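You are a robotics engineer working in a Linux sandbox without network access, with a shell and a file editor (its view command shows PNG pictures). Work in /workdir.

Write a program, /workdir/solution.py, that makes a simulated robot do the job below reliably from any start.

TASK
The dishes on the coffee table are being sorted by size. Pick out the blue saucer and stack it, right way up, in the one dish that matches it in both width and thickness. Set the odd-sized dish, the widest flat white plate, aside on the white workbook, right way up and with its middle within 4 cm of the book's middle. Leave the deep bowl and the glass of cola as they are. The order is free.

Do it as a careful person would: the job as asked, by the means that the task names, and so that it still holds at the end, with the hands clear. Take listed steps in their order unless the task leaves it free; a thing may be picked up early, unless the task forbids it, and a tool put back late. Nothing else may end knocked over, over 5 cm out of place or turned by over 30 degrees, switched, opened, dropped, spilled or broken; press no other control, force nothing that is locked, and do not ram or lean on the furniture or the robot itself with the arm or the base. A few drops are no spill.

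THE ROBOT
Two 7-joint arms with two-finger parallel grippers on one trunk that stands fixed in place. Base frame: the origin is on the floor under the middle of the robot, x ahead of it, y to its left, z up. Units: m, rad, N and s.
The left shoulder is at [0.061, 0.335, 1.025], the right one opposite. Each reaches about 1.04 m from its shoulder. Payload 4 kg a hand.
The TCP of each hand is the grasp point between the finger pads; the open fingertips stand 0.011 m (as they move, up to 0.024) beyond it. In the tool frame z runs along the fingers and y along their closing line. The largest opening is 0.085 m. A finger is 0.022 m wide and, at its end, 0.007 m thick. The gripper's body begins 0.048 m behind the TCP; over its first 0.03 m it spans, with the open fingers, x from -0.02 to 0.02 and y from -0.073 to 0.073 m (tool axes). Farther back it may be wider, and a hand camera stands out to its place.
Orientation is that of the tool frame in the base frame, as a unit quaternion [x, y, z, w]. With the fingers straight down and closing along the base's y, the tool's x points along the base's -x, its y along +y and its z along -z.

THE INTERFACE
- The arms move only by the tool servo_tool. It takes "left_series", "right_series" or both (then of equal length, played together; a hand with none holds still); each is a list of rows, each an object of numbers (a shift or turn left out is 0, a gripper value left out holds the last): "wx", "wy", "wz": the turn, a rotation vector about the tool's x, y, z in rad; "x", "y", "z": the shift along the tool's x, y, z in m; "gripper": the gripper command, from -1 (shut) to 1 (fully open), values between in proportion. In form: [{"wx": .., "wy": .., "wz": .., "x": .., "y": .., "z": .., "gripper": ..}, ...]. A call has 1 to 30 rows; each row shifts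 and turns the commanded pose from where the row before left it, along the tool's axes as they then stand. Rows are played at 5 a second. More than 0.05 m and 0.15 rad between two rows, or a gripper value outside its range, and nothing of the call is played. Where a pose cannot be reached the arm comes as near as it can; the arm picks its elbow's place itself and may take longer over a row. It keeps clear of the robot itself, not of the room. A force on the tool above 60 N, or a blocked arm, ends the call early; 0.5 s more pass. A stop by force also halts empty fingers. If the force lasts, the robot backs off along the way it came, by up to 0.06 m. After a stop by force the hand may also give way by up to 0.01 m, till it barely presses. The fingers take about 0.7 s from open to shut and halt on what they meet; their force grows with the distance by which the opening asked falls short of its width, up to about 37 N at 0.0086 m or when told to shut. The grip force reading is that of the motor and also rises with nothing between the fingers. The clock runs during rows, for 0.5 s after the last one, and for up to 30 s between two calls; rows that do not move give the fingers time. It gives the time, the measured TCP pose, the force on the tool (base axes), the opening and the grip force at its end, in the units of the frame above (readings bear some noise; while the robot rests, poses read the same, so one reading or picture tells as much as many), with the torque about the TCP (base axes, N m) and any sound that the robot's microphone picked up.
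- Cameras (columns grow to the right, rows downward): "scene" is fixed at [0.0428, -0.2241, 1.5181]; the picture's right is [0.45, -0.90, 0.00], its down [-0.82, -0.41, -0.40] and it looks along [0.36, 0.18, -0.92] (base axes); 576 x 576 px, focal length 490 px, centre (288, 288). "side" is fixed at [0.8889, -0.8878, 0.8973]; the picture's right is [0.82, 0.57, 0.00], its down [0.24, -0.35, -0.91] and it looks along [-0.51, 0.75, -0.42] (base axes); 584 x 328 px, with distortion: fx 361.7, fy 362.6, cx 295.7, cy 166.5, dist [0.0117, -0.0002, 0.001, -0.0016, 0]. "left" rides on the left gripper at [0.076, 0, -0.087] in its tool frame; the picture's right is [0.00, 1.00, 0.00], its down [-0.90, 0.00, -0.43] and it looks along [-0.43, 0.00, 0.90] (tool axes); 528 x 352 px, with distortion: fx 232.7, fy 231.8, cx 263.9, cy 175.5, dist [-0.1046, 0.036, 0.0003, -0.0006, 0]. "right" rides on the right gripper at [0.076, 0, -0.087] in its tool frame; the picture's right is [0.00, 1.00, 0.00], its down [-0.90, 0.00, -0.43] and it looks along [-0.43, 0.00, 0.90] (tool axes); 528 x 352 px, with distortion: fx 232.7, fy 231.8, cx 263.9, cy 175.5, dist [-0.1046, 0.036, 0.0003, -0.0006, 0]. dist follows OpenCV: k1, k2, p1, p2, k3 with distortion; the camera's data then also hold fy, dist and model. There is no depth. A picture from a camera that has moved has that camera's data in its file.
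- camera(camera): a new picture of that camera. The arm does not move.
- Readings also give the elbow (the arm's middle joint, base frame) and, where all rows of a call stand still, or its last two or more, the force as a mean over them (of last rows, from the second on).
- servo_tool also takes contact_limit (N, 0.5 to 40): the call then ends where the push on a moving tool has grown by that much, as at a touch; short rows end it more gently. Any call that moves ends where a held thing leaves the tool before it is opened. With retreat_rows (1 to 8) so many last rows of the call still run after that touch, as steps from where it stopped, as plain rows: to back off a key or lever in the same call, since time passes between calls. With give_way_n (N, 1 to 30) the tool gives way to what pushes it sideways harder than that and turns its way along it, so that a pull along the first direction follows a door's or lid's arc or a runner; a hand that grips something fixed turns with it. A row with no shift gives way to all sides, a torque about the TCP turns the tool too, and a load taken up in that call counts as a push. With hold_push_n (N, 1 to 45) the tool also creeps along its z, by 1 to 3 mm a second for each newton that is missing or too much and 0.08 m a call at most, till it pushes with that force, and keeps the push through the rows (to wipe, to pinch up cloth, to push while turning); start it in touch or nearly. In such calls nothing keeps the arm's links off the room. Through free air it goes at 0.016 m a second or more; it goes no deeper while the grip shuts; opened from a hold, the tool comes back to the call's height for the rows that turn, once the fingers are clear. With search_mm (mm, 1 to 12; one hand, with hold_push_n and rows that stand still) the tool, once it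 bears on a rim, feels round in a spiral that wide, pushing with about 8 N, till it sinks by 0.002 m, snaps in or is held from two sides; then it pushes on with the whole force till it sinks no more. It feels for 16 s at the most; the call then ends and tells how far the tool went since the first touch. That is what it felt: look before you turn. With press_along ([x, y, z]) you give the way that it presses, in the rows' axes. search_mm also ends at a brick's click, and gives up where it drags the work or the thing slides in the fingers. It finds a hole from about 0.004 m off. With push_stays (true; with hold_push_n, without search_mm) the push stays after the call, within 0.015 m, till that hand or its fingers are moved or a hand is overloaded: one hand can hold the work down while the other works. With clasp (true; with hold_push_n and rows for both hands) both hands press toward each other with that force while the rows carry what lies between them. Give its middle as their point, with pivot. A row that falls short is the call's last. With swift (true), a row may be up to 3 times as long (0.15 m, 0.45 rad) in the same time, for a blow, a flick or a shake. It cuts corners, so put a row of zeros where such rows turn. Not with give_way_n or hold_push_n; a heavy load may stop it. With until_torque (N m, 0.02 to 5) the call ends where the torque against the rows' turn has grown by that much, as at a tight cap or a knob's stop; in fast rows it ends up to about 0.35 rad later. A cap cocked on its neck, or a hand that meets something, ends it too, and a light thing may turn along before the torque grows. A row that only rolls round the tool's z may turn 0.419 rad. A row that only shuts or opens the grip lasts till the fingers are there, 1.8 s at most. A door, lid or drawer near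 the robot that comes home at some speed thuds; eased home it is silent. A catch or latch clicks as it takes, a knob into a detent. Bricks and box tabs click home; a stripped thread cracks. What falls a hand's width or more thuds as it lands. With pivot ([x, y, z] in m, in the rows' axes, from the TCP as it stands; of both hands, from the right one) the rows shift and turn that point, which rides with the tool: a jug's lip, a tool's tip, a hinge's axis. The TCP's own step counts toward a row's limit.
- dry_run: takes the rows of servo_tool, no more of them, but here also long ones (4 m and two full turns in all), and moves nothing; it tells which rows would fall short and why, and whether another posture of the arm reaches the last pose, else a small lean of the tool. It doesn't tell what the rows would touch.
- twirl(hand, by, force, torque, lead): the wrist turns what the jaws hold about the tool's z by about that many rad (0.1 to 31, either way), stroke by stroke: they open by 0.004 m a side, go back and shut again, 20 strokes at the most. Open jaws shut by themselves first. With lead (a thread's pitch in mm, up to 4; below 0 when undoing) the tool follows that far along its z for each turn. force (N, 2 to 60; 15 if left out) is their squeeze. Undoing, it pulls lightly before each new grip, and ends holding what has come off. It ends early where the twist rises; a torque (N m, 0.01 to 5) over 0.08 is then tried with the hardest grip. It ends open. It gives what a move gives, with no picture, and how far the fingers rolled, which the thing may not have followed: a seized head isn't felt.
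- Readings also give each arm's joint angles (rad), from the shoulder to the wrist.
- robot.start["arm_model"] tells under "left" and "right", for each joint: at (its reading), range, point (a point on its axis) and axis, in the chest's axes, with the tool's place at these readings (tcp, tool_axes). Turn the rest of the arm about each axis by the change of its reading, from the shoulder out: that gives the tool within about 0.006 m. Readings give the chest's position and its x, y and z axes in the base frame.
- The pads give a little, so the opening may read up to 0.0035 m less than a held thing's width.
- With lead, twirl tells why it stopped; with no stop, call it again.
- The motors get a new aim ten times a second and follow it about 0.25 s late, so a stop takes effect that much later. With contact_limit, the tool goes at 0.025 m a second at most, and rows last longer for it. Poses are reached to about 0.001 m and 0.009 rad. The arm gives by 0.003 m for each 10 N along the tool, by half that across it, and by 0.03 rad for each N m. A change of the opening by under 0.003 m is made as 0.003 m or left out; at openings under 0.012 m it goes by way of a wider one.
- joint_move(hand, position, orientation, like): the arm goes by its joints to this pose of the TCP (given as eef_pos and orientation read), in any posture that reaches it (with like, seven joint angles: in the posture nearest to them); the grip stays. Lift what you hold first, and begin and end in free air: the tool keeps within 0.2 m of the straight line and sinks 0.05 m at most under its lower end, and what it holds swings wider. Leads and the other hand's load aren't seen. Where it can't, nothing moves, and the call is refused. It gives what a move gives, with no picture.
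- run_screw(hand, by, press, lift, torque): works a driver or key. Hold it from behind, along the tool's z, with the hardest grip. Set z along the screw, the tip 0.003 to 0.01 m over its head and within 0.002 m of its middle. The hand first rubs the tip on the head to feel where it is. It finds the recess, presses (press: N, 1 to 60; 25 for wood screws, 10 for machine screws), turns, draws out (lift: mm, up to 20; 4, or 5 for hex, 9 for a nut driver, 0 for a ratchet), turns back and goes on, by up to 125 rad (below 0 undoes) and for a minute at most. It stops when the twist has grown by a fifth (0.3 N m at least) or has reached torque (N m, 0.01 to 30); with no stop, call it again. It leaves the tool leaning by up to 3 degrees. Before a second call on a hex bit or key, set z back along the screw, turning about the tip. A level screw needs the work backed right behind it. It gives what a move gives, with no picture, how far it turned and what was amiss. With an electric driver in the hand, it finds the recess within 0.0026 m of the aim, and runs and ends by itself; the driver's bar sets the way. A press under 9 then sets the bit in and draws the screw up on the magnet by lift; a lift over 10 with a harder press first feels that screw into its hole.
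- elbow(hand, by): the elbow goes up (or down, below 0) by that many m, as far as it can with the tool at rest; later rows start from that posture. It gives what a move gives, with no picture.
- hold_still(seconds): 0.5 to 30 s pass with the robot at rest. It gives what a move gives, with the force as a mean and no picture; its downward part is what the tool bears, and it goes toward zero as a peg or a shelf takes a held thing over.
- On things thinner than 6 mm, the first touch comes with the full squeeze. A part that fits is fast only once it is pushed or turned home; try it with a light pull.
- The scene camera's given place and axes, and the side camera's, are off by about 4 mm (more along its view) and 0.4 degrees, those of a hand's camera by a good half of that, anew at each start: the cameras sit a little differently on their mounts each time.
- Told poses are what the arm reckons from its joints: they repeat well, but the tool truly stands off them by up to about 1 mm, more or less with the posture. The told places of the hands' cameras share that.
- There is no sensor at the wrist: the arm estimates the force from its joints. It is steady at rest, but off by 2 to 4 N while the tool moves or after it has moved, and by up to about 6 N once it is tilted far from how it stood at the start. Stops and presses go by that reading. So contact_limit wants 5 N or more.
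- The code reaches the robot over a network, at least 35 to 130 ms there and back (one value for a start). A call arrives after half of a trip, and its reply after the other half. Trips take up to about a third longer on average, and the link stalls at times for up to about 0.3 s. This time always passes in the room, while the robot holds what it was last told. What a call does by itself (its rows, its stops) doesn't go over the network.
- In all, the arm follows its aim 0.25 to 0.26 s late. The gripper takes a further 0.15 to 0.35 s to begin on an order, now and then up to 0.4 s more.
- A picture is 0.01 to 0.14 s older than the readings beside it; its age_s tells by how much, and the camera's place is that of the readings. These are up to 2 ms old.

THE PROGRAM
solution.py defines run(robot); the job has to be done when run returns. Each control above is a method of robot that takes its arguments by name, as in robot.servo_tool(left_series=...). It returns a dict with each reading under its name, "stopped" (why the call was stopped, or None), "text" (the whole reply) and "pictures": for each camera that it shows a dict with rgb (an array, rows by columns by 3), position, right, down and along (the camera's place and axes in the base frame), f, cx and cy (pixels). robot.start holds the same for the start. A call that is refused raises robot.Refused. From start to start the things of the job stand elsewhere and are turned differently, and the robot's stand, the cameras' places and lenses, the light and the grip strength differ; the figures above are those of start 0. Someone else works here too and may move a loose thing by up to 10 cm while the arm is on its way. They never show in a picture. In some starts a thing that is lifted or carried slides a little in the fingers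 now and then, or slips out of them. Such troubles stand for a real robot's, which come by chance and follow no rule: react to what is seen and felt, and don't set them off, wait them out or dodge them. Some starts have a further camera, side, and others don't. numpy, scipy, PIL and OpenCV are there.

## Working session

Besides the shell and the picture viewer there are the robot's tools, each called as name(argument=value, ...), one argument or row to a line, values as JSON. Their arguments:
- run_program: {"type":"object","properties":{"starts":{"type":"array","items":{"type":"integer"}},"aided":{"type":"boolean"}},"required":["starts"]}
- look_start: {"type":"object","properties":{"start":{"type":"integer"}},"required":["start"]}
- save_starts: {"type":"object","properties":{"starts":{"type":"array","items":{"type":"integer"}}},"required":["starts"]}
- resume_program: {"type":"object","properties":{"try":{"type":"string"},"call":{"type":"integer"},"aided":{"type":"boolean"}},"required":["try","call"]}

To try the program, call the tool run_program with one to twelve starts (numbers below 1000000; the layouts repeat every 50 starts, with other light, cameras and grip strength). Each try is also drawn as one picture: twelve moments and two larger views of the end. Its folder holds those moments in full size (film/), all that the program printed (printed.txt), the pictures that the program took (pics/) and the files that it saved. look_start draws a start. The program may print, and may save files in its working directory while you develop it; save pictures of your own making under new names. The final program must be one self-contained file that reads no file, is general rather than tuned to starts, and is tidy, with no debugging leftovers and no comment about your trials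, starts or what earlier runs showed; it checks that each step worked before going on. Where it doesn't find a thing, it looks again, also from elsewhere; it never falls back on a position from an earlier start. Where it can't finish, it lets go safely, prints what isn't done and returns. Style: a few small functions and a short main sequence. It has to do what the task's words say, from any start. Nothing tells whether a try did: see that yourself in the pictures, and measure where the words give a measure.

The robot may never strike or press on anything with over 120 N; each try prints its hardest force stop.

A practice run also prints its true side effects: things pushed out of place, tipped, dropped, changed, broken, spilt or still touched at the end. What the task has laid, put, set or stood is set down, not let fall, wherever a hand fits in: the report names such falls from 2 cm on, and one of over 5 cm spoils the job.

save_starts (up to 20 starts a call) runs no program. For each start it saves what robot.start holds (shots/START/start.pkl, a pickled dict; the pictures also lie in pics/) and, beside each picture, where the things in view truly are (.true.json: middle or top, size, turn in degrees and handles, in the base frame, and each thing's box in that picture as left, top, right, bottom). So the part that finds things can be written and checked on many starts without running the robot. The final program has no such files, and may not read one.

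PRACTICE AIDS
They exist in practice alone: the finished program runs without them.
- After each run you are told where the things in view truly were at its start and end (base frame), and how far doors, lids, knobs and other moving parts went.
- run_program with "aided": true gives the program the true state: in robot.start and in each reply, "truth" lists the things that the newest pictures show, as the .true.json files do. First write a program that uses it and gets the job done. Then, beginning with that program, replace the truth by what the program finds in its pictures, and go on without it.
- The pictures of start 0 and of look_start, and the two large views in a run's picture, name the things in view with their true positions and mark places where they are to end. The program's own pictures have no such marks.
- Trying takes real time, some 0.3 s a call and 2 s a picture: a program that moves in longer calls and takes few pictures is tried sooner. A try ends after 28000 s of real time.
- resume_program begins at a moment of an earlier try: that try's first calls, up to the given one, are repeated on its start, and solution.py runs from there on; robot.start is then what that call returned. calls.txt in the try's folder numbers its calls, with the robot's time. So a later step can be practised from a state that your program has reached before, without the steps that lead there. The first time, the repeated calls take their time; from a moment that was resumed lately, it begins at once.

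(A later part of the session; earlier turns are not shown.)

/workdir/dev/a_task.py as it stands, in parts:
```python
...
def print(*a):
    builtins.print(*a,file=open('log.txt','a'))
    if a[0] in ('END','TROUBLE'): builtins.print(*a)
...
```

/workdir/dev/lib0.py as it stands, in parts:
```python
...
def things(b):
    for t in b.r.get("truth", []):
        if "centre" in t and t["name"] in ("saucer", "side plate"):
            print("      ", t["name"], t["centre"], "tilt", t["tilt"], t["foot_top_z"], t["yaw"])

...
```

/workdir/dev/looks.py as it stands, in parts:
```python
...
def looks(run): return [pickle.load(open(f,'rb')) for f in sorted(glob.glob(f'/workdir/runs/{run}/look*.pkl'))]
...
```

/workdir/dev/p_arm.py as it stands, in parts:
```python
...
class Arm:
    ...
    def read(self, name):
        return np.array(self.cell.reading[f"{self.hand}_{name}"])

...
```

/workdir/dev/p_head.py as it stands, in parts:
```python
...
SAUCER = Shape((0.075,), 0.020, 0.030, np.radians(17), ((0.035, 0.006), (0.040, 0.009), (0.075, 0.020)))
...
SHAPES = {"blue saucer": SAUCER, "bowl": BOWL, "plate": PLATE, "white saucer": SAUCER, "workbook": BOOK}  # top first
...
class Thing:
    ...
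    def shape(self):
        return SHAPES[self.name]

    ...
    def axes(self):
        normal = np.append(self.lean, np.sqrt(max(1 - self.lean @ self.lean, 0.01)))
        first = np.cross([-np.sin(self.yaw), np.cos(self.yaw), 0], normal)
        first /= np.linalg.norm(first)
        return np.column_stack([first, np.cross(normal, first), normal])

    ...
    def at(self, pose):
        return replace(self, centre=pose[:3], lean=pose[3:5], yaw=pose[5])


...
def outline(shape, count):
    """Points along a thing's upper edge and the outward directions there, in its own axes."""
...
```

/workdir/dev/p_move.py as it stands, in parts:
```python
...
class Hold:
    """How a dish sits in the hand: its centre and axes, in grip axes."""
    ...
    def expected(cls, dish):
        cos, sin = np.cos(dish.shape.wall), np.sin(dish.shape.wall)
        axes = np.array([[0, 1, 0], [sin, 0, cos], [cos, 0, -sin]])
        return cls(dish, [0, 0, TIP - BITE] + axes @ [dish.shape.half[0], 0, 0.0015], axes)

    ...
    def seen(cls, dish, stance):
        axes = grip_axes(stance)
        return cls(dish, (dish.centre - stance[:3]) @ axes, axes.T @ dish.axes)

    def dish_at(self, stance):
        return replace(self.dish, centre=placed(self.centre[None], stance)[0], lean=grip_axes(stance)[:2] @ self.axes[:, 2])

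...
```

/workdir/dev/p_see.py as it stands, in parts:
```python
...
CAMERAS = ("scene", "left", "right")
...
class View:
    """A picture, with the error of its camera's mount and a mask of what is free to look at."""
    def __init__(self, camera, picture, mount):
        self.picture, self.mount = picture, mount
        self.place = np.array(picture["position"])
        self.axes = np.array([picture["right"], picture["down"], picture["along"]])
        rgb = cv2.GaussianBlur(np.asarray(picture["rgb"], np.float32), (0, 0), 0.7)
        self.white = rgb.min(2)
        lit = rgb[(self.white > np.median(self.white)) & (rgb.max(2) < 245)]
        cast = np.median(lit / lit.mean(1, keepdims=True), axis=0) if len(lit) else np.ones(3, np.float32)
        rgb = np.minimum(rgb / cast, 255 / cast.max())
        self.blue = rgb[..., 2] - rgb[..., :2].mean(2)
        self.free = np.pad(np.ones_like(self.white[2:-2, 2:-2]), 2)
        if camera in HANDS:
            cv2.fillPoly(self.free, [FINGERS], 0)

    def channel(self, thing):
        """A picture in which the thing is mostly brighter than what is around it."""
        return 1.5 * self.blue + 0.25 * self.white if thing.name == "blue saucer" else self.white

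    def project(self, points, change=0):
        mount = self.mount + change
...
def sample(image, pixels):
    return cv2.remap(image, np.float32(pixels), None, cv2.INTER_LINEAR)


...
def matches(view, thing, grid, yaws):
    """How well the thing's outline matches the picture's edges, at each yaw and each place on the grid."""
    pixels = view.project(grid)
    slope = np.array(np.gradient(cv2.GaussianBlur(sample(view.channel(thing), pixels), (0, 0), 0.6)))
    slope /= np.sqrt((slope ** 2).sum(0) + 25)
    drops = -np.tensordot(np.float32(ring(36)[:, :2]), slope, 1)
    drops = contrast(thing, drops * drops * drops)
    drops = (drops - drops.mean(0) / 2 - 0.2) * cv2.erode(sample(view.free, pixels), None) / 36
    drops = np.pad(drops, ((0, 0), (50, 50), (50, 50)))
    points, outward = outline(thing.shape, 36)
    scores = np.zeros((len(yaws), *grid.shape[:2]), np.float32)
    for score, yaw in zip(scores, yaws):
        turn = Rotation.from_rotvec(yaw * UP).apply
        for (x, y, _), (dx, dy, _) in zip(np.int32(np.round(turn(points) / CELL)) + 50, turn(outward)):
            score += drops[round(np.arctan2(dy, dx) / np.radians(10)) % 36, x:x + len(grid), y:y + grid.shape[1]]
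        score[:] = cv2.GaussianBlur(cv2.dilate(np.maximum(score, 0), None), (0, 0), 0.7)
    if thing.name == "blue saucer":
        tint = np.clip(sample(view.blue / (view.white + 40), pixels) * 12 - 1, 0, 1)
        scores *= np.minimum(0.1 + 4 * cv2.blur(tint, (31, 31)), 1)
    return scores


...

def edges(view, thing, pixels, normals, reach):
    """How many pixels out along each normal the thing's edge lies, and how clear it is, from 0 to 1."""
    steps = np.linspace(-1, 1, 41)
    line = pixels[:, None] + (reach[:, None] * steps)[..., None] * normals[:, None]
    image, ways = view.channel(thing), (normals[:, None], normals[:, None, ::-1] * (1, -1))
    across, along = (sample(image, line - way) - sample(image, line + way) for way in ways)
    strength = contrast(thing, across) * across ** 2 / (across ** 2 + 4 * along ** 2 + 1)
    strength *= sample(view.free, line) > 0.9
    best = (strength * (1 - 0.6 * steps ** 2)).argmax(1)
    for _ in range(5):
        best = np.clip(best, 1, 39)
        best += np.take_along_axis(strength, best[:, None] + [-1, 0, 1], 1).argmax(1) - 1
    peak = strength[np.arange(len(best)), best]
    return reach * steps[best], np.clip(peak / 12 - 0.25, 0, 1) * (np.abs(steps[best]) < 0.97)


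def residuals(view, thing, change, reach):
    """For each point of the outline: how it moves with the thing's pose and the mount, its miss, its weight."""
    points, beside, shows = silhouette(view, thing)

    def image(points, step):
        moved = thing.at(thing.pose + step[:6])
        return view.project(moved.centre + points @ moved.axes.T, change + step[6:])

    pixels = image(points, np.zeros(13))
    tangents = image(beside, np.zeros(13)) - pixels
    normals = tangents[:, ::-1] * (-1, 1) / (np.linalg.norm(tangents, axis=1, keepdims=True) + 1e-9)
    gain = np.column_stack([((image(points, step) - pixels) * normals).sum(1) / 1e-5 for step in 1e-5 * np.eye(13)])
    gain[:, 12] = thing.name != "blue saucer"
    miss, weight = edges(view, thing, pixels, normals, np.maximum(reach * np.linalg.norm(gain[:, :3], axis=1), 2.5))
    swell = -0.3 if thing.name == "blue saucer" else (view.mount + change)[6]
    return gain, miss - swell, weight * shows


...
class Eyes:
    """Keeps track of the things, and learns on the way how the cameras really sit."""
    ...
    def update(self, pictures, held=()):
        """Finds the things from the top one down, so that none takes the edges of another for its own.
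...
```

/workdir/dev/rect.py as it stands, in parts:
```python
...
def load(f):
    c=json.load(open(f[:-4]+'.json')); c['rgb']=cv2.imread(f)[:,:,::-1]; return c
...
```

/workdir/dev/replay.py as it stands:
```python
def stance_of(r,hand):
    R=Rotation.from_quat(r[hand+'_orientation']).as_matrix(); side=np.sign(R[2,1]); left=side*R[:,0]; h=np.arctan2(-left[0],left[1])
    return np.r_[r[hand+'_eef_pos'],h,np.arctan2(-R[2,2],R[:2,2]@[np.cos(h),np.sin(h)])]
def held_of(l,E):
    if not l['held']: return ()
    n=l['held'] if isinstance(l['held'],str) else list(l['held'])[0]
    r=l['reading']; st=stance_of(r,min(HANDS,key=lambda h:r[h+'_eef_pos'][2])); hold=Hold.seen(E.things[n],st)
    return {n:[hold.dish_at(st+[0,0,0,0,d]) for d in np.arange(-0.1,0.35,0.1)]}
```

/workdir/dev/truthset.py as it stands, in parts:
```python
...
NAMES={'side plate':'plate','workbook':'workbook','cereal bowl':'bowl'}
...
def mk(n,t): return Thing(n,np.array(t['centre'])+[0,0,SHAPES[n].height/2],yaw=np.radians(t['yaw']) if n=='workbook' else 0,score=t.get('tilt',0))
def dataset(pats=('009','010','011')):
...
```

```bash
cd /workdir/dev; cat dev_log.py; echo ------; cat inj_off.py; echo -----; cat replay.py; echo -----; cat show2.py; echo ----; cat t_eyes.py; echo ----; cat rep.py; ls /workdir; ls /workdir/runs | tail -70
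```

```text
import pickle
def _log(*a): print(*a,file=open('log.txt','a'))
_N={'side plate':'plate','workbook':'workbook','cereal bowl':'bowl'}
_S={'n':0,'T':{}}
def _truth(r):
    out=''
    for t in r.get('truth',[]):
        if 'centre' not in t or t['name'] not in (*_N,'saucer'): continue
        key=_N.get(t['name']) or 'saucer'
        c=np.array(t['centre'])
        if not any(np.linalg.norm(c-o)<.002 for o in _S['T'].get(key,[])[-(4 if key=='saucer' else 1):]):
            _S['T'].setdefault(key,[]).append(c); out+=f" [{key} {c.round(3)} tilt {t.get('tilt')}]"
    return out
def _look(self,held=()):
    rep={c:self.robot.camera(camera=c) for c in CAMERAS}
    pics={c:rep[c]['pictures'][c] for c in CAMERAS}; truth=[]
    for r in rep.values(): truth+=[t for t in r.get('truth',[]) if 'centre' in t and not any(t['centre']==u['centre'] for u in truth)]
    pickle.dump(dict(held={n:[t.pose for t in held[n]] for n in held},pics=pics,before={n:t.pose for n,t in self.things.items()},mounts=self.eyes.mounts.copy(),doubt=self.eyes.doubt.copy(),truth=truth,reading={k:v for k,v in self.reading.items() if k!='pictures'}),open(f"look{_S['n']:02d}.pkl",'wb'))
    self.eyes.update(pics,held)
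    out=f"LOOK {_S['n']} t={self.reading['time']:.0f} held={list(held)[0] if held else None}"; _S['n']+=1
    for n,t in self.things.items():
        mid=t.centre-t.axes[:,2]*t.shape.height/2
        out+=f"\n      {n:12} {t.score:.2f} {mid.round(4)} tilt {np.degrees(np.linalg.norm(t.lean)):.0f}"
        c=[u for u in truth if (_N.get(u['name']) or u['name'])==(n if t.shape is not SAUCER else 'saucer')]
        if c:
            u=min(c,key=lambda u:np.linalg.norm(mid-u['centre'])); out+=f"  err {((mid-u['centre'])*1e3).round(1)} true tilt {u.get('tilt')}"
    _log(out)
Cell.look=_look
_play=Arm.play
def _p(self,rows,**o):
    ok=_play(self,rows,**o); r=self.cell.reading
    _log(f"  {r['time']:6.1f} {self.hand} {len(rows)} rows {'G' if 'gripper' in rows[0] else ''} {o or ''} at {self.now[:3].round(4)} h {np.degrees(self.now[3]):.0f} p {np.degrees(self.now[4]):.0f} gap {self.read('finger_gap')} f {self.read('ft_force').round(0)} {r['stopped'] or ''} {r.get('sound') or ''}{_truth(r)}")
    return ok
Arm.play=_p
_plan=plan_pick
def plan_pick(*a):
    p=_plan(*a); _log('PLAN',a[1].name,p and (p[0].hand,p[1],round(np.degrees(p[2])))); return p
------

_sd=set_down; _I={'n':0}
def set_down(cell,arm,hold,target):
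    if _I['n']==0:
        _I['n']=1; rng=np.random.default_rng(int(abs(target.centre[1])*1e5)); a=rng.uniform(0,6.28); r=rng.uniform(.014,.033)
        _log('INJECT',r,np.degrees(a)); down=way_down(hold,target,cell.others(hold.dish.name),arm.now[3],arm.side)
        target=replace(target,centre=target.centre+[r*np.cos(a),r*np.sin(a),0])
    _sd(cell,arm,hold,target)
STEPS=STEPS[:1]
-----
def stance_of(r,hand):
    R=Rotation.from_quat(r[hand+'_orientation']).as_matrix(); side=np.sign(R[2,1]); left=side*R[:,0]; h=np.arctan2(-left[0],left[1])
    return np.r_[r[hand+'_eef_pos'],h,np.arctan2(-R[2,2],R[:2,2]@[np.cos(h),np.sin(h)])]
def held_of(l,E):
    if not l['held']: return ()
    n=l['held'] if isinstance(l['held'],str) else list(l['held'])[0]
    r=l['reading']; st=stance_of(r,min(HANDS,key=lambda h:r[h+'_eef_pos'][2])); hold=Hold.seen(E.things[n],st)
    return {n:[hold.dish_at(st+[0,0,0,0,d]) for d in np.arange(-0.1,0.35,0.1)]}
-----
import sys,pickle,numpy as np,cv2
exec(open('p_head.py').read()+open('p_see.py').read())
exec(open('p_move.py').read()+open('replay.py').read())
rows=[]
for a in sys.argv[1:]:
    run,k=a.split(':'); l=pickle.load(open(f'/workdir/runs/{run}/look{int(k):02d}.pkl','rb'))
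    try: after=pickle.load(open(f'/workdir/runs/{run}/look{int(k)+1:02d}.pkl','rb'))
    except: after=None
    E=Eyes(); E.things={n:Thing(n,None).at(p) for n,p in l['before'].items()}; E.mounts[:]=l['mounts']; E.doubt=l['doubt']
    E.update(l['pics'],held_of(l,E)); ims=[]
    for c,m in zip(CAMERAS,E.mounts):
        v=View(c,l['pics'][c],m); im=np.array(l['pics'][c]['rgb']).astype(np.uint8).copy()
        for t in E.things.values():
            p=v.project(t.centre+outline(t.shape,40)[0]@t.axes.T)
            for q in p:
                if abs(q).max()<2000: cv2.circle(im,tuple(np.int32(np.round(q))),1,(255,0,0),-1)
        if c=='scene': im=cv2.resize(im,(440,440),interpolation=cv2.INTER_AREA)
        else: im=cv2.resize(im,(660,440))
        ims.append(im)
    rows.append(np.hstack(ims)); print(a,[(n,round(t.score,2),t.pose.round(3).tolist()) for n,t in E.things.items()])
cv2.imwrite('/tmp/a.png',np.vstack(rows)[...,::-1])
----
import sys,time
from truthset import *
exec(open('p_move.py').read()+open('p_see.py').read())
np.set_printoptions(linewidth=200,suppress=True)
def stance_of(r,hand):
    R=Rotation.from_quat(r[hand+'_orientation']).as_matrix(); side=np.sign(R[2,1]); left=side*R[:,0]; h=np.arctan2(-left[0],left[1])
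    return np.r_[r[hand+'_eef_pos'],h,np.arctan2(-R[2,2],R[:2,2]@[np.cos(h),np.sin(h)])]
only=sys.argv[2:]
for run,L in dataset(sys.argv[1].split(',')):
    if only and run not in only: continue
    E=Eyes(); name='blue saucer'; hold=None; hover=False
    for k,l in enumerate(L):
        tag=l['tag'].split(); T=l['T']; held=None; E.dbg=[]
        if tag[0]=='survey' and hover: name='plate'
        hover=tag[0]=='hover'
        if tag[0] in('lifted','hover'):
            st=stance_of(l['reading'],tag[1]); G=grip_axes(st)
            if tag[0]=='lifted': hold=Hold.expected(E.things[name])
            E.things[name]=replace(E.things[name],centre=st[:3]+G@hold.centre,lean=(G@hold.axes)[:2,2]); held=name
        t0=time.time(); E.update(l['pics'],held)
        if held: hold=Hold(E.things[name],(E.things[name].centre-st[:3])@G,G.T@E.things[name].axes)
        out=f"{run:11} {k:2} {tag[0][:5]:5}"
        for n in SHAPES:
            if n not in E.things: out+=f" | {n[:4]} {'--':17}"; continue
            t=E.things[n]
            if n in T:
                tl=np.degrees(np.arcsin(np.linalg.norm(t.lean))); d=(t.centre-t.axes[:,2]*t.shape.height/2-(T[n].centre-[0,0,t.shape.height/2]))*1e3
                e=np.linalg.norm(d[:2]); out+=f" | {n[:4]} {t.score:.2f} {e:4.1f} {d[2]:4.1f} {tl-T[n].score:2.0f}{'!' if e>3.5 or abs(d[2])>3 else ' '}"
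            else: out+=f" | {n[:4]} {t.score:.2f} {'?':13}"
        print(out,f'{time.time()-t0:.1f}s',flush=True)
        if only:
            for d in E.dbg: print('      ',*[f"{a} {b} {c} {g};" for a,b,c,g in d])
----
import sys,glob,re,os
for d in sorted(glob.glob(f'/workdir/runs/{sys.argv[1]}_*'),key=lambda d:int(re.search(r'start(\d+)',d).group(1))):
    L=open(d+'/log.txt').read().split('\n') if os.path.exists(d+'/log.txt') else []
    plans=[l[5:] for l in L if l.startswith('PLAN')]
    stops=[l.strip()[:230] for l in L if re.search(r'f \[[^\]]*\] +[a-zA-Z]',l)]
    print(d.split('/')[-1],'looks',sum(l.startswith('LOOK') for l in L),plans,open(d+'/printed.txt').read().strip().replace('\n',' / '))
    for s in stops: print('     ',s)
dev
pics
runs
shots
solution.py
start0
003_start23
004_start23
005_start23
006_start23
007_start23
008_start0
008_start1
009_start0
009_start1
010_start2
010_start3
010_start4
010_start5
010_start6
010_start7
010_start8
010_start9
011_start10
011_start11
011_start12
011_start13
011_start14
011_start15
011_start16
011_start17
011_start18
011_start19
011_start20
011_start21
015_start0
015_start10
015_start12
015_start19
016_start0
016_start10
016_start12
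016_start19
017_start10
017_start22
017_start23
017_start24
017_start25
017_start26
017_start27
017_start28
017_start29
017_start60
017_start63
017_start67
018_start1
018_start2
018_start23
018_start3
018_start4
018_start5
```

```bash
cd /workdir/dev; grep -H "blue saucer  0\.[0-6]" /workdir/runs/01[5-8]_*/log.txt | sed 's#/workdir/runs/##' | cut -c1-150; python show2.py 018_start2:5 018_start2:7; cat truthset.py; nproc
```

```text
016_start0/log.txt:      blue saucer  0.37 [0.3954 0.2612 0.466 ] tilt 0  err [2.4 1.2 0. ] true tilt 0
016_start0/log.txt:      blue saucer  0.26 [0.3943 0.2603 0.466 ] tilt 0  err [1.3 0.3 0. ] true tilt 0
016_start10/log.txt:      blue saucer  0.14 [0.3986 0.4338 0.4661] tilt 0  err [-0.4  0.8  6.1] true tilt 0
016_start10/log.txt:      blue saucer  0.27 [0.4031 0.4362 0.4666] tilt 1  err [-0.9 -0.8 -0.4] true tilt 1
016_start12/log.txt:      blue saucer  0.37 [0.4537 0.0154 0.4912] tilt 15  err [-0.3  0.4  0.2] true tilt 14
016_start12/log.txt:      blue saucer  0.38 [0.4243 0.3905 0.4661] tilt 0  err [1.3 0.5 0.1] true tilt 0
016_start12/log.txt:      blue saucer  0.12 [0.4243 0.3905 0.4661] tilt 0  err [1.3 0.5 0.1] true tilt 0
016_start19/log.txt:      blue saucer  0.43 [0.2973 0.3514 0.4666] tilt 1  err [ 0.3 -4.6  0.6] true tilt 0
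016_start19/log.txt:      blue saucer  0.41 [0.297  0.3511 0.4667] tilt 1  err [-0.  -4.9  0.7] true tilt 0
017_start10/log.txt:      blue saucer  0.61 [0.3964 0.4299 0.4662] tilt 1
017_start10/log.txt:      blue saucer  0.40 [0.3963 0.4304 0.4662] tilt 0
017_start10/log.txt:      blue saucer  0.23 [0.3963 0.4304 0.4662] tilt 0
017_start22/log.txt:      blue saucer  0.30 [0.4913 0.5846 0.4667] tilt 1
017_start22/log.txt:      blue saucer  0.37 [0.4919 0.5838 0.4668] tilt 1
017_start25/log.txt:      blue saucer  0.58 [0.3953 0.1792 0.4665] tilt 1
017_start25/log.txt:      blue saucer  0.50 [0.3946 0.1796 0.4664] tilt 1
017_start27/log.txt:      blue saucer  0.50 [0.4647 0.25   0.4671] tilt 2
017_start27/log.txt:      blue saucer  0.51 [0.4658 0.2499 0.4671] tilt 2
017_start27/log.txt:      blue saucer  0.12 [0.4658 0.2499 0.4671] tilt 2
017_start29/log.txt:      blue saucer  0.17 [0.3508 0.2982 0.4663] tilt 0
017_start29/log.txt:      blue saucer  0.44 [0.3511 0.2973 0.4664] tilt 1
017_start67/log.txt:      blue saucer  0.19 [0.4227 0.41   0.4663] tilt 1
017_start67/log.txt:      blue saucer  0.29 [0.4226 0.409  0.4665] tilt 1
018_start2/log.txt:      blue saucer  0.40 [0.5799 0.4797 0.505 ] tilt 12  err [ 0.9 -3.3  1. ] true tilt 12
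018_start2/log.txt:      blue saucer  0.64 [0.5778 0.5012 0.4685] tilt 5  err [-0.2 -0.8 -0.5] true tilt 5
018_start2/log.txt:      blue saucer  0.37 [0.5773 0.4889 0.4685] tilt 5  err [ 0.3 -1.1  2.5] true tilt 0
018_start2/log.txt:      blue saucer  0.44 [0.5773 0.4882 0.4663] tilt 1  err [ 0.3 -1.8  0.3] true tilt 0
018_start2/log.txt:      blue saucer  0.32 [0.5776 0.4824 0.466 ] tilt 0  err [ 0.6 -7.6 -0. ] true tilt 0
018_start2:5 [('blue saucer', np.float32(0.37), [0.577, 0.488, 0.478, -0.003, -0.081, 0.0]), ('plate', np.float32(3.0), [0.5, 0.086, 0.47, -0.0, -0.0, -0.0]), ('bowl', np.float32(2.25), [0.72, 0.246, 0.518, 0.001, 0.0, 0.0]), ('white saucer', np.float32(0.18), [0.577, 0.484, 0.47, -0.0, -0.0, 0.0]), ('workbook', np.float32(1.82), [0.578, -0.258, 0.464, -0.0, -0.0, 0.491])]
018_start2:7 [('blue saucer', np.float32(0.32), [0.578, 0.482, 0.476, -0.0, -0.0, 0.0]), ('plate', np.float32(3.0), [0.5, 0.086, 0.47, -0.0, -0.0, -0.0]), ('bowl', np.float32(1.92), [0.72, 0.246, 0.518, 0.0, 0.0, 0.0]), ('white saucer', np.float32(0.16), [0.577, 0.484, 0.47, -0.0, -0.0, 0.0]), ('workbook', np.float32(2.08), [0.578, -0.258, 0.464, -0.0, -0.0, 0.492])]
from looks import *
import data
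exec(open('p_head.py').read())
NAMES={'side plate':'plate','workbook':'workbook','cereal bowl':'bowl'}
SH={'blue':'blue saucer','white':'white saucer','plate':'plate','book':'workbook','bowl':'bowl'}
def mk(n,t): return Thing(n,np.array(t['centre'])+[0,0,SHAPES[n].height/2],yaw=np.radians(t['yaw']) if n=='workbook' else 0,score=t.get('tilt',0))
def dataset(pats=('009','010','011')):
    for run in sorted(r.split('/')[-1] for p in pats for r in glob.glob(f'/workdir/runs/{p}_*')):
        i=int(run.split('start')[1]); T={SH[n]:mk(SH[n],t) for n,t in data.truth(i%50).items() if n in SH}
        L=looks(run)
        for l in L:
            fresh=set(); tr=l['reading']['truth']
            S=[t for t in tr if t['name']=='saucer' and 'centre' in t]
            for t in tr:
                if 'centre' in t and t['name'] in NAMES: n=NAMES[t['name']]; T[n]=mk(n,t); fresh.add(n)
            for t in S:
                n='white saucer' if abs(t['centre'][2]-.46)<.0015 and np.linalg.norm(np.array(t['centre'][:2])-T['white saucer'].centre[:2])<.11 else 'blue saucer'
                T[n]=mk(n,t); fresh.add(n)
            l['T']={n:t for n,t in T.items() if n in fresh or n not in ('blue saucer','plate')}
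        yield run,L
2
```

View /tmp/a.png

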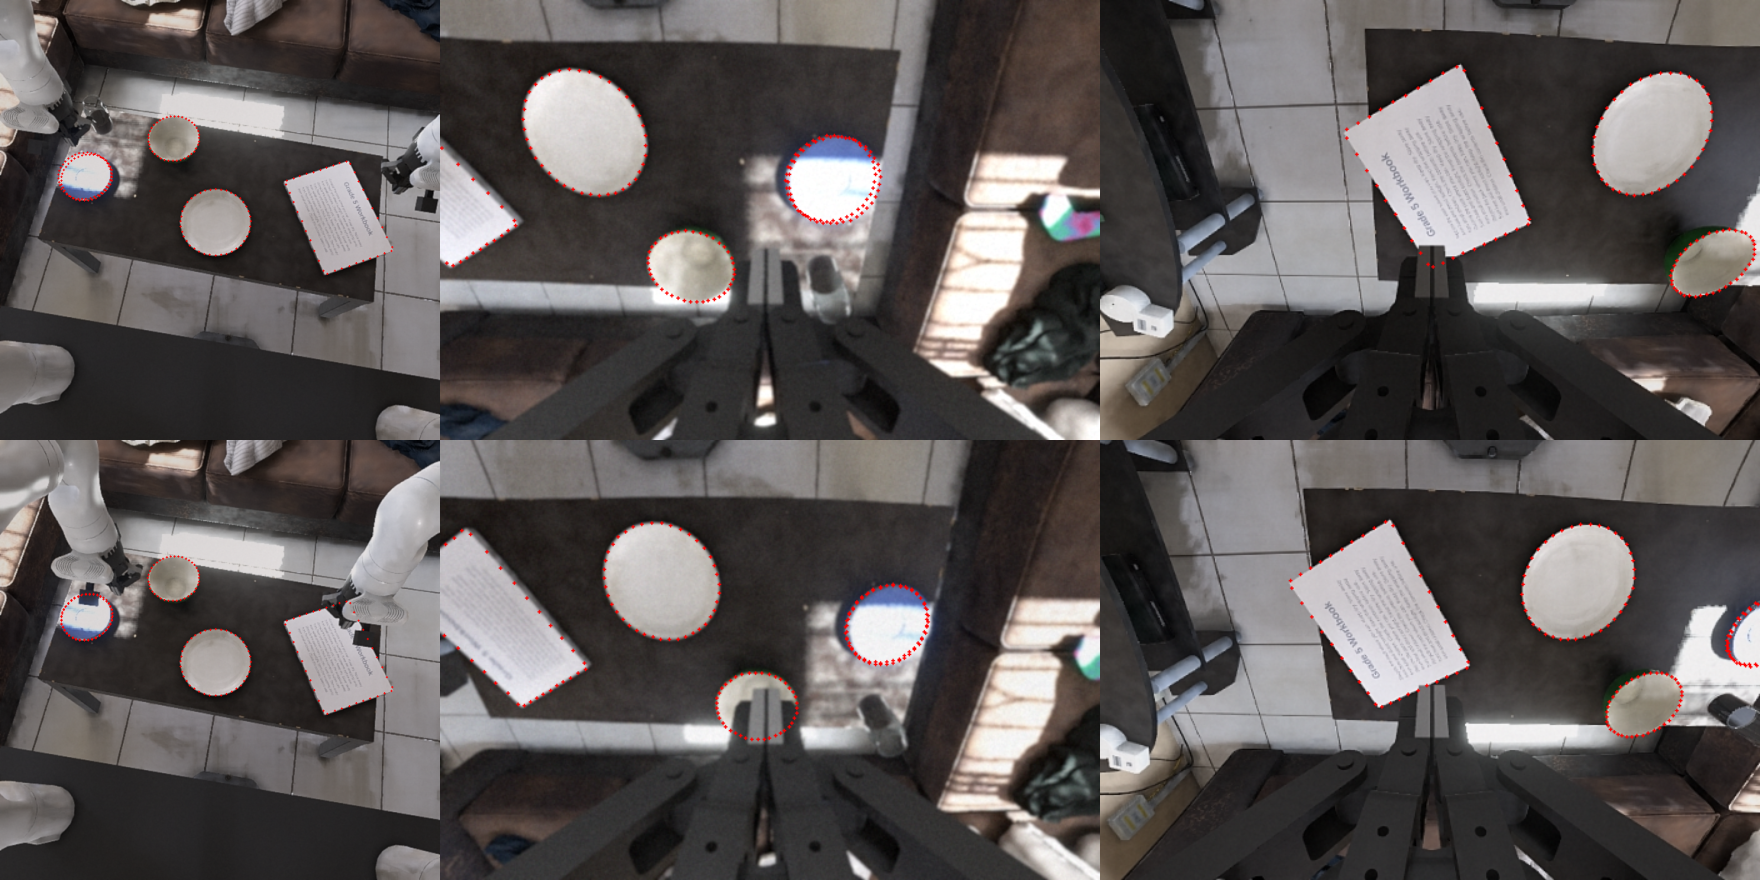

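```bash
cd /workdir/dev; cat > zoom.py <<'E'
import sys,pickle,numpy as np,cv2
exec(open('p_head.py').read()+open('p_see.py').read())
rows=[]
for a in sys.argv[1:]:
    run,k,c=a.split(':'); l=pickle.load(open(f'/workdir/runs/{run}/look{int(k):02d}.pkl','rb'))
    v=View(c,l['pics'][c],l['mounts'][CAMERAS.index(c)]); t=Thing('blue saucer',None).at(l['before']['blue saucer'])
    p=v.project(t.centre[None])[0]; r=np.abs(v.project(t.centre+outline(t.shape,40)[0]@t.axes.T)-p).max()*1.5
    M=np.float32([[200/r,0,200-p[0]*200/r],[0,200/r,200-p[1]*200/r]])
    w=lambda im:cv2.warpAffine(im,M,(400,400),flags=cv2.INTER_CUBIC)
    g=lambda im:np.repeat(np.uint8(np.clip(w(np.float32(im)),0,255))[...,None],3,2)
    rgb=np.array(l['pics'][c]['rgb']).astype(np.uint8)
    rows.append(np.hstack([w(rgb),g(v.channel(t)*1.5),g(rgb[...,2]),g(v.blue*2+40)]))
cv2.imwrite('/tmp/a.png',np.vstack(rows)[...,::-1])
E
python zoom.py 018_start2:5:scene 018_start2:5:left 018_start2:0:scene 018_start2:0:left
```

```text
(no output)
```

View /tmp/a.png

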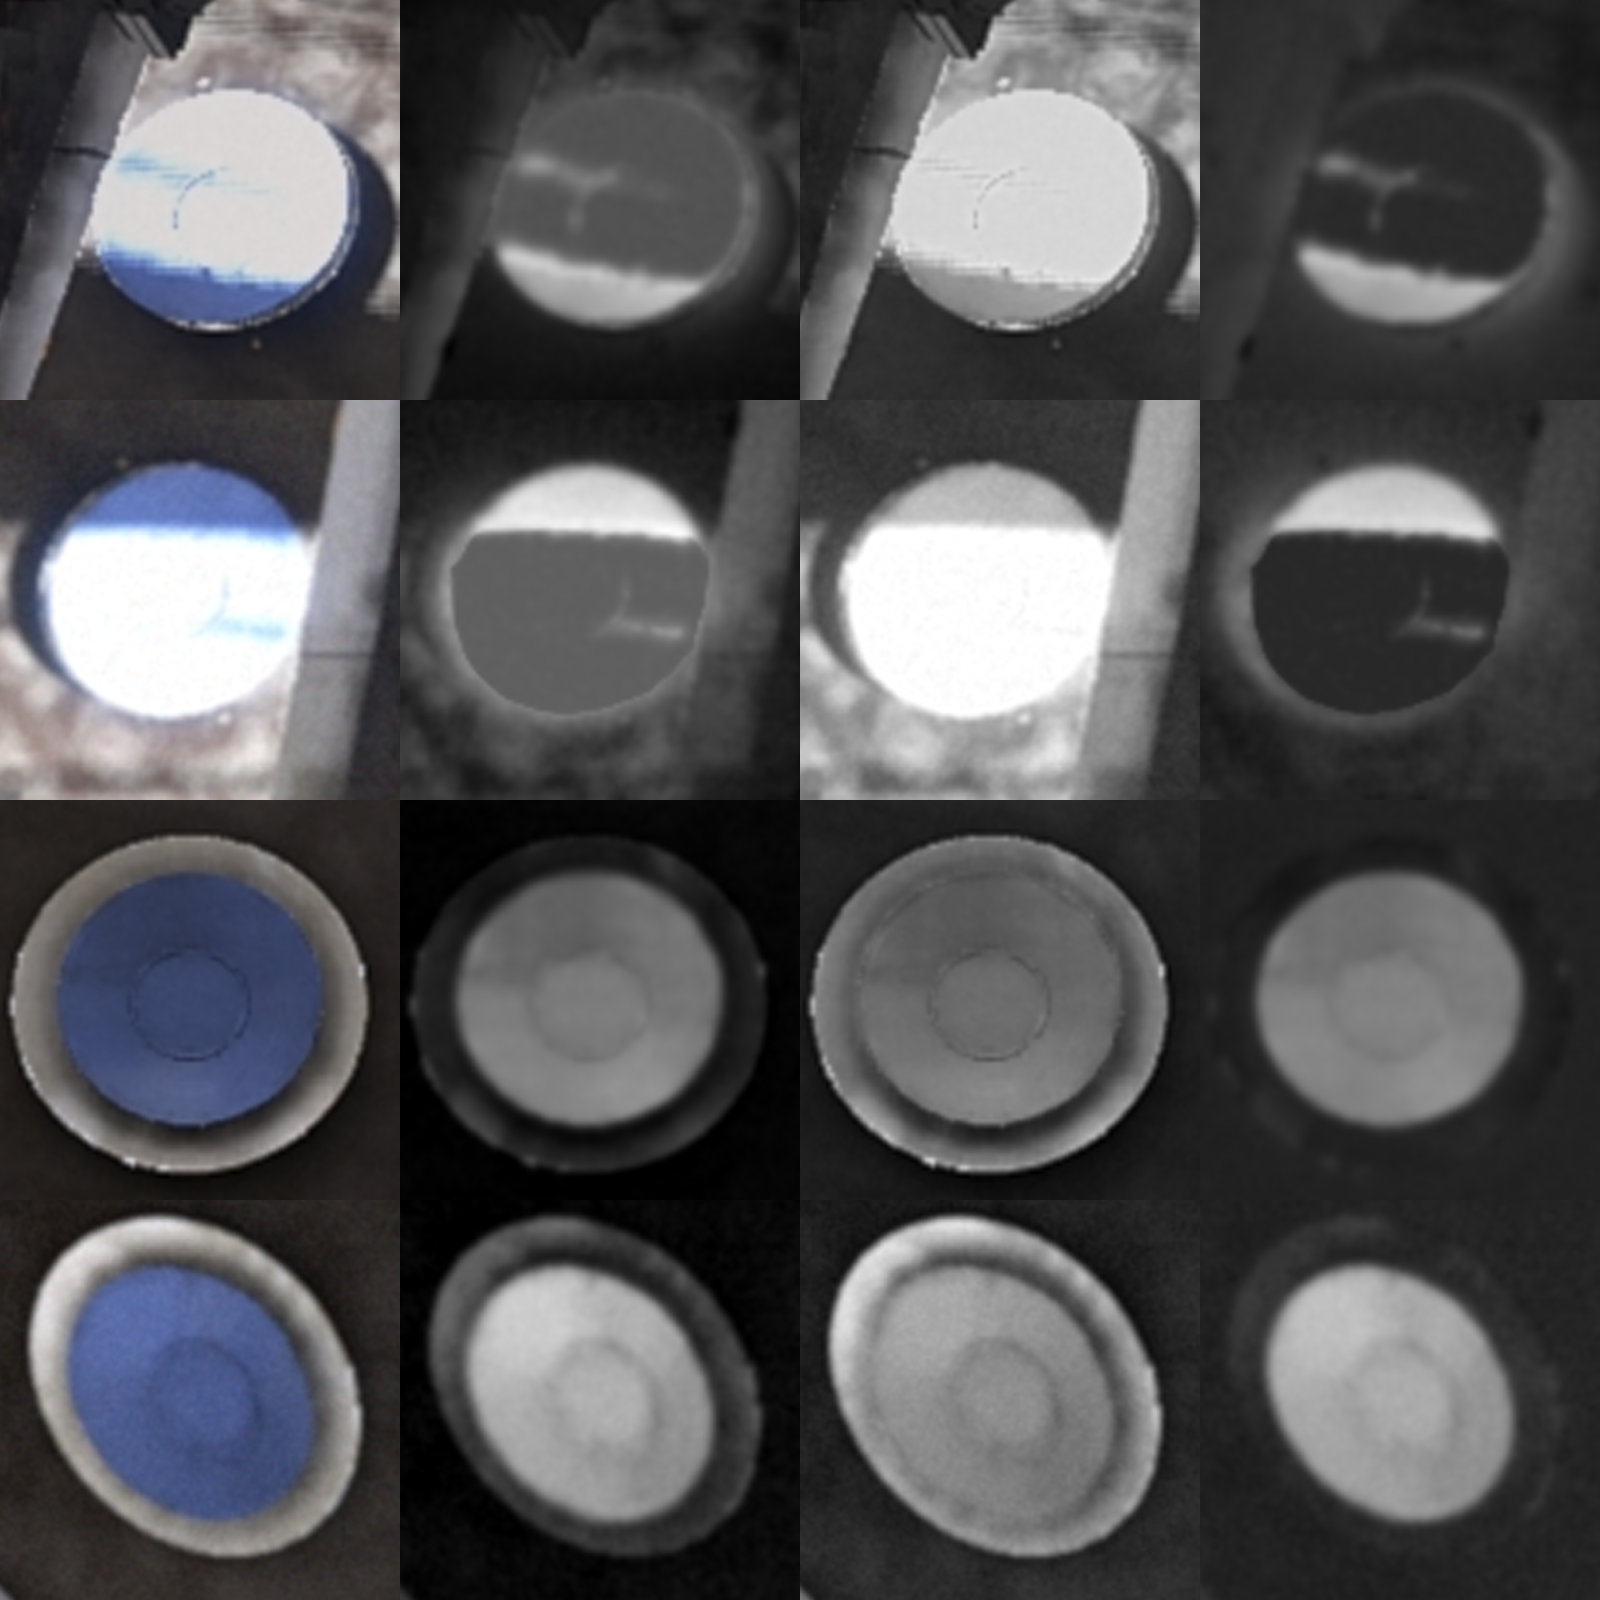

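```bash
cd /workdir/dev; ls /workdir/shots | sort -n | tr '\n' ' '; echo; cat data.py looks.py; cat t_eyes2.py | head -40
```

```text
0 1 2 3 4 5 6 7 8 9 10 11 12 13 14 15 16 17 18 19 20 21 22 23 24 25 26 27 28 29 50 51 52 53 54 55 56 57 58 59 60 61 62 63 64 65 66 67 68 69 70 71 72 73 74 75 76 77 78 79 100 101 102 103 104 105 106 107 108 109 110 111 112 113 114 115 116 117 118 119 120 121 122 123 124 125 126 127 128 129 
import pickle,json,glob,numpy as np
def start(i): return pickle.load(open(f'/workdir/shots/{i}/start.pkl','rb'))
def truth(i):
    out={}
    for f in glob.glob(f'/workdir/shots/{i}/pics/*.true.json'):
        for t in json.load(open(f))['things']:
            if 'centre' in t:
                n=t['name']
                if n=='saucer': n='blue' if t['centre'][2]>0.463 else 'white'
                out[{'side plate':'plate','workbook':'book','cereal bowl':'bowl','coffee table':'table'}.get(n,n)]=t
    return out
import pickle,glob,sys,cv2,numpy as np
def looks(run): return [pickle.load(open(f,'rb')) for f in sorted(glob.glob(f'/workdir/runs/{run}/look*.pkl'))]
def tile(ims,cols):
    h=max(i.shape[0] for i in ims); w=max(i.shape[1] for i in ims)
    ims=[cv2.copyMakeBorder(i,0,h-i.shape[0],0,w-i.shape[1],0) for i in ims]
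    while len(ims)%cols: ims.append(ims[0]*0)
    return np.vstack([np.hstack(ims[k:k+cols]) for k in range(0,len(ims),cols)])
if __name__=='__main__':
    L=looks(sys.argv[1]); rows=[]
    for k in map(int,sys.argv[2:]):
        l=L[k]; ims=[cv2.resize(l['pics']['scene']['rgb'],(352,352),interpolation=cv2.INTER_AREA),l['pics']['left']['rgb'],l['pics']['right']['rgb']]
        im=np.ascontiguousarray(np.hstack(ims)[:,:,::-1]); cv2.putText(im,l['tag'],(5,18),0,.6,(0,255,255),1); rows.append(im)
    cv2.imwrite('/tmp/a.png',np.vstack(rows))
import sys,time
from truthset import *
exec(open('p_move.py').read()+open('p_see.py').read())
np.set_printoptions(linewidth=200,suppress=True)
def stance_of(r,hand):
    R=Rotation.from_quat(r[hand+'_orientation']).as_matrix(); side=np.sign(R[2,1]); left=side*R[:,0]; h=np.arctan2(-left[0],left[1])
    return np.r_[r[hand+'_eef_pos'],h,np.arctan2(-R[2,2],R[:2,2]@[np.cos(h),np.sin(h)])]
only=sys.argv[2:]
for run,L in dataset(sys.argv[1].split(',')):
    if only and run not in only: continue
    E=Eyes(); name='blue saucer'; hold=None; hover=False
    for k,l in enumerate(L):
        tag=l['tag'].split(); T=l['T']; held=None; E.dbg=[]
        if tag[0]=='survey' and hover: name='plate'
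        hover=tag[0]=='hover'
        if tag[0] in('lifted','hover'):
            st=stance_of(l['reading'],tag[1]); G=grip_axes(st)
            if tag[0]=='lifted': hold=Hold.expected(E.things[name])
            E.things[name]=replace(E.things[name],centre=st[:3]+G@hold.centre,lean=(G@hold.axes)[:2,2]); held=name
        t0=time.time(); E.update(l['pics'],held)
        if held: hold=Hold(E.things[name],(E.things[name].centre-st[:3])@G,G.T@E.things[name].axes)
        out=f"{run:11} {k:2} {tag[0][:5]:5}"
        for n in SHAPES:
            if n not in E.things: out+=f" | {n[:4]} {'--':17}"; continue
            t=E.things[n]
            if n in T:
                tl=np.degrees(np.arcsin(np.linalg.norm(t.lean))); d=(t.centre-t.axes[:,2]*t.shape.height/2-(T[n].centre-[0,0,t.shape.height/2]))*1e3
                out+=f" | {n[:4]} {t.score:.2f} {d[0]:4.1f} {d[1]:4.1f} {d[2]:4.1f}"
            else: out+=f" | {n[:4]} {t.score:.2f} {'?':13}"
        print(out,flush=True) if k in (2,4,6) else 0
        if k==6: print((E.mounts*[1e3,1e3,1e3,1e3,1e3,1e3,1]).round(1).tolist()); break
        if only:
            for d in E.dbg: print('      ',*[f"{a} {b} {c} {g};" for a,b,c,g in d])
```

```bash
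cd /workdir/dev; cp p_see.py p_see_v2.py; python - <<'E'
s=open('p_see.py').read()
s=s.replace('''        self.blue = rgb[..., 2] - rgb[..., :2].mean(2)
        self.free''','''        blue = rgb[..., 2] - rgb[..., :2].mean(2)
        self.blue, self.tint = 1.5 * blue + 0.25 * self.white, np.clip(blue / (self.white + 40) * 12 - 1, 0, 1)
        self.free''')
s=s.replace('''    def channel(self, thing):
        """A picture in which the thing is mostly brighter than what is around it."""
        return 1.5 * self.blue + 0.25 * self.white if thing.name == "blue saucer" else self.white

''','')
s=s.replace('''    pixels = view.project(grid)
    slope = np.array(np.gradient(cv2.GaussianBlur(sample(view.channel(thing), pixels), (0, 0), 0.6)))
''','''    pixels, blue = view.project(grid), thing.name == "blue saucer"
    slope = np.array(np.gradient(cv2.GaussianBlur(sample(view.blue if blue else view.white, pixels), (0, 0), 0.6)))
''')
s=s.replace('''    if thing.name == "blue saucer":
        tint = np.clip(sample(view.blue / (view.white + 40), pixels) * 12 - 1, 0, 1)
        scores *= np.minimum(0.1 + 4 * cv2.blur(tint, (31, 31)), 1)
    return scores
''','''    return scores * np.minimum(0.1 + 4 * cv2.blur(sample(view.tint, pixels), (31, 31)), 1) if blue else scores
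''')
s=s.replace('''def edges(view, thing, pixels, normals, reach):
    """How many pixels out along each normal the thing's edge lies, and how clear it is, from 0 to 1."""
    steps = np.linspace(-1, 1, 41)
    line = pixels[:, None] + (reach[:, None] * steps)[..., None] * normals[:, None]
    image, ways = view.channel(thing), (normals[:, None], normals[:, None, ::-1] * (1, -1))
    across, along = (sample(image, line - way) - sample(image, line + way) for way in ways)
''','''def edges(view, thing, pixels, normals, reach, blue):
    """How many pixels out along each normal the thing's edge lies, and how clear it is, from 0 to 1."""
    def shade(places):
        return np.where(blue[:, None], sample(view.blue, places), sample(view.white, places))

    steps = np.linspace(-1, 1, 41)
    line = pixels[:, None] + (reach[:, None] * steps)[..., None] * normals[:, None]
    across, along = (shade(line - way[:, None]) - shade(line + way[:, None])
                     for way in (normals, normals[:, ::-1] * (1, -1)))
''')
s=s.replace('''    gain[:, 12] = thing.name != "blue saucer"
    miss, weight = edges(view, thing, pixels, normals, np.maximum(reach * np.linalg.norm(gain[:, :3], axis=1), 2.5))
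    swell = -0.3 if thing.name == "blue saucer" else (view.mount + change)[6]
    return gain, miss - swell, weight * shows
''','''    tint = sample(view.tint, image(0.75 * points, np.zeros(13))[None])[0]
    blue = (tint > 0.5) & (thing.name == "blue saucer")     # where glare washes it out, it is found as a white thing
    gain[:, 12] = ~blue
    span = np.maximum(reach * np.linalg.norm(gain[:, :3], axis=1), 2.5)
    miss, weight = edges(view, thing, pixels, normals, span, blue)
    return gain, miss - np.where(blue, -0.3, (view.mount + change)[6]), weight * shows
''')
open('p_see.py','w').write(s)
E
cat > t_blue.py <<'E'
# replay: python t_blue.py see_file pats
import sys,time,os
from truthset import *
exec(open('p_move.py').read()+open(sys.argv[1]).read()+open('replay.py').read())
np.set_printoptions(linewidth=200,suppress=True)
def line(run,k,tag,E,T):
    out=f"{run:11} {k:2} {tag[:5]:5}"
    for n in SHAPES:
        if n not in E.things: out+=f" | {n[:4]} {'--':17}"; continue
        t=E.things[n]
        if n in T:
            tl=np.degrees(np.arcsin(np.linalg.norm(t.lean))); d=(t.centre-t.axes[:,2]*t.shape.height/2-(T[n].centre-[0,0,t.shape.height/2]))*1e3
            e=np.linalg.norm(d[:2]); out+=f" | {n[:4]} {t.score:.2f} {e:4.1f} {d[2]:4.1f} {tl-T[n].score:2.0f}{'!' if e>3.5 or abs(d[2])>3 else ' '}"
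        else: out+=f" | {n[:4]} {t.score:.2f} {'?':13}"
    print(out,flush=True)
pats=sys.argv[2].split(',')
for run,L in dataset([p for p in pats if p<'015']):
    E=Eyes(); name='blue saucer'; hold=None; hover=False
    for k,l in enumerate(L):
        tag=l['tag'].split(); held=()
        if tag[0]=='survey' and hover: name='plate'
        hover=tag[0]=='hover'
        if tag[0] in('lifted','hover'):
            st=stance_of(l['reading'],tag[1])
            if tag[0]=='lifted': hold=Hold.expected(E.things[name])
            E.things[name]=hold.dish_at(st); held={name:[hold.dish_at(st+[0,0,0,0,d]) for d in np.arange(-0.1,0.35,0.1)]}
        E.update(l['pics'],held)
        if held: hold=Hold.seen(E.things[name],st)
        line(run,k,tag[0],E,l['T'])
for run in sorted(r.split('/')[-1] for p in pats if p>='015' for r in glob.glob(f'/workdir/runs/{p}_*')):
    for k,l in enumerate(looks(run)):
        E=Eyes(); E.things={n:Thing(n,None).at(p) for n,p in l['before'].items()}; E.mounts[:]=l['mounts']; E.doubt=l['doubt']
        E.update(l['pics'],held_of(l,E)); T={}
        for n,t in E.things.items():
            c=[u for u in l['truth'] if NAMES.get(u['name'],u['name'])==(n if t.shape is not SAUCER else 'saucer')]
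            if c:
                u=min(c,key=lambda u:np.linalg.norm(t.centre-[0,0,t.shape.height/2]-u['centre']))
                if np.linalg.norm(t.centre-u['centre'])<.1: T[n]=mk(n,u)
        line(run,k,'held' if l['held'] else '',E,T)
E
(OMP_NUM_THREADS=1 python t_blue.py p_see_v2.py 010,011,016,017,018 > /tmp/old.txt &  OMP_NUM_THREADS=1 python t_blue.py p_see.py 010,011,016,017,018 > /tmp/new.txt; wait); wc /tmp/old.txt /tmp/new.txt
```

```text
Still running in the background as job /tmp/bash_jobs.1000/e83cbc01fc95 (pid 5461).
```

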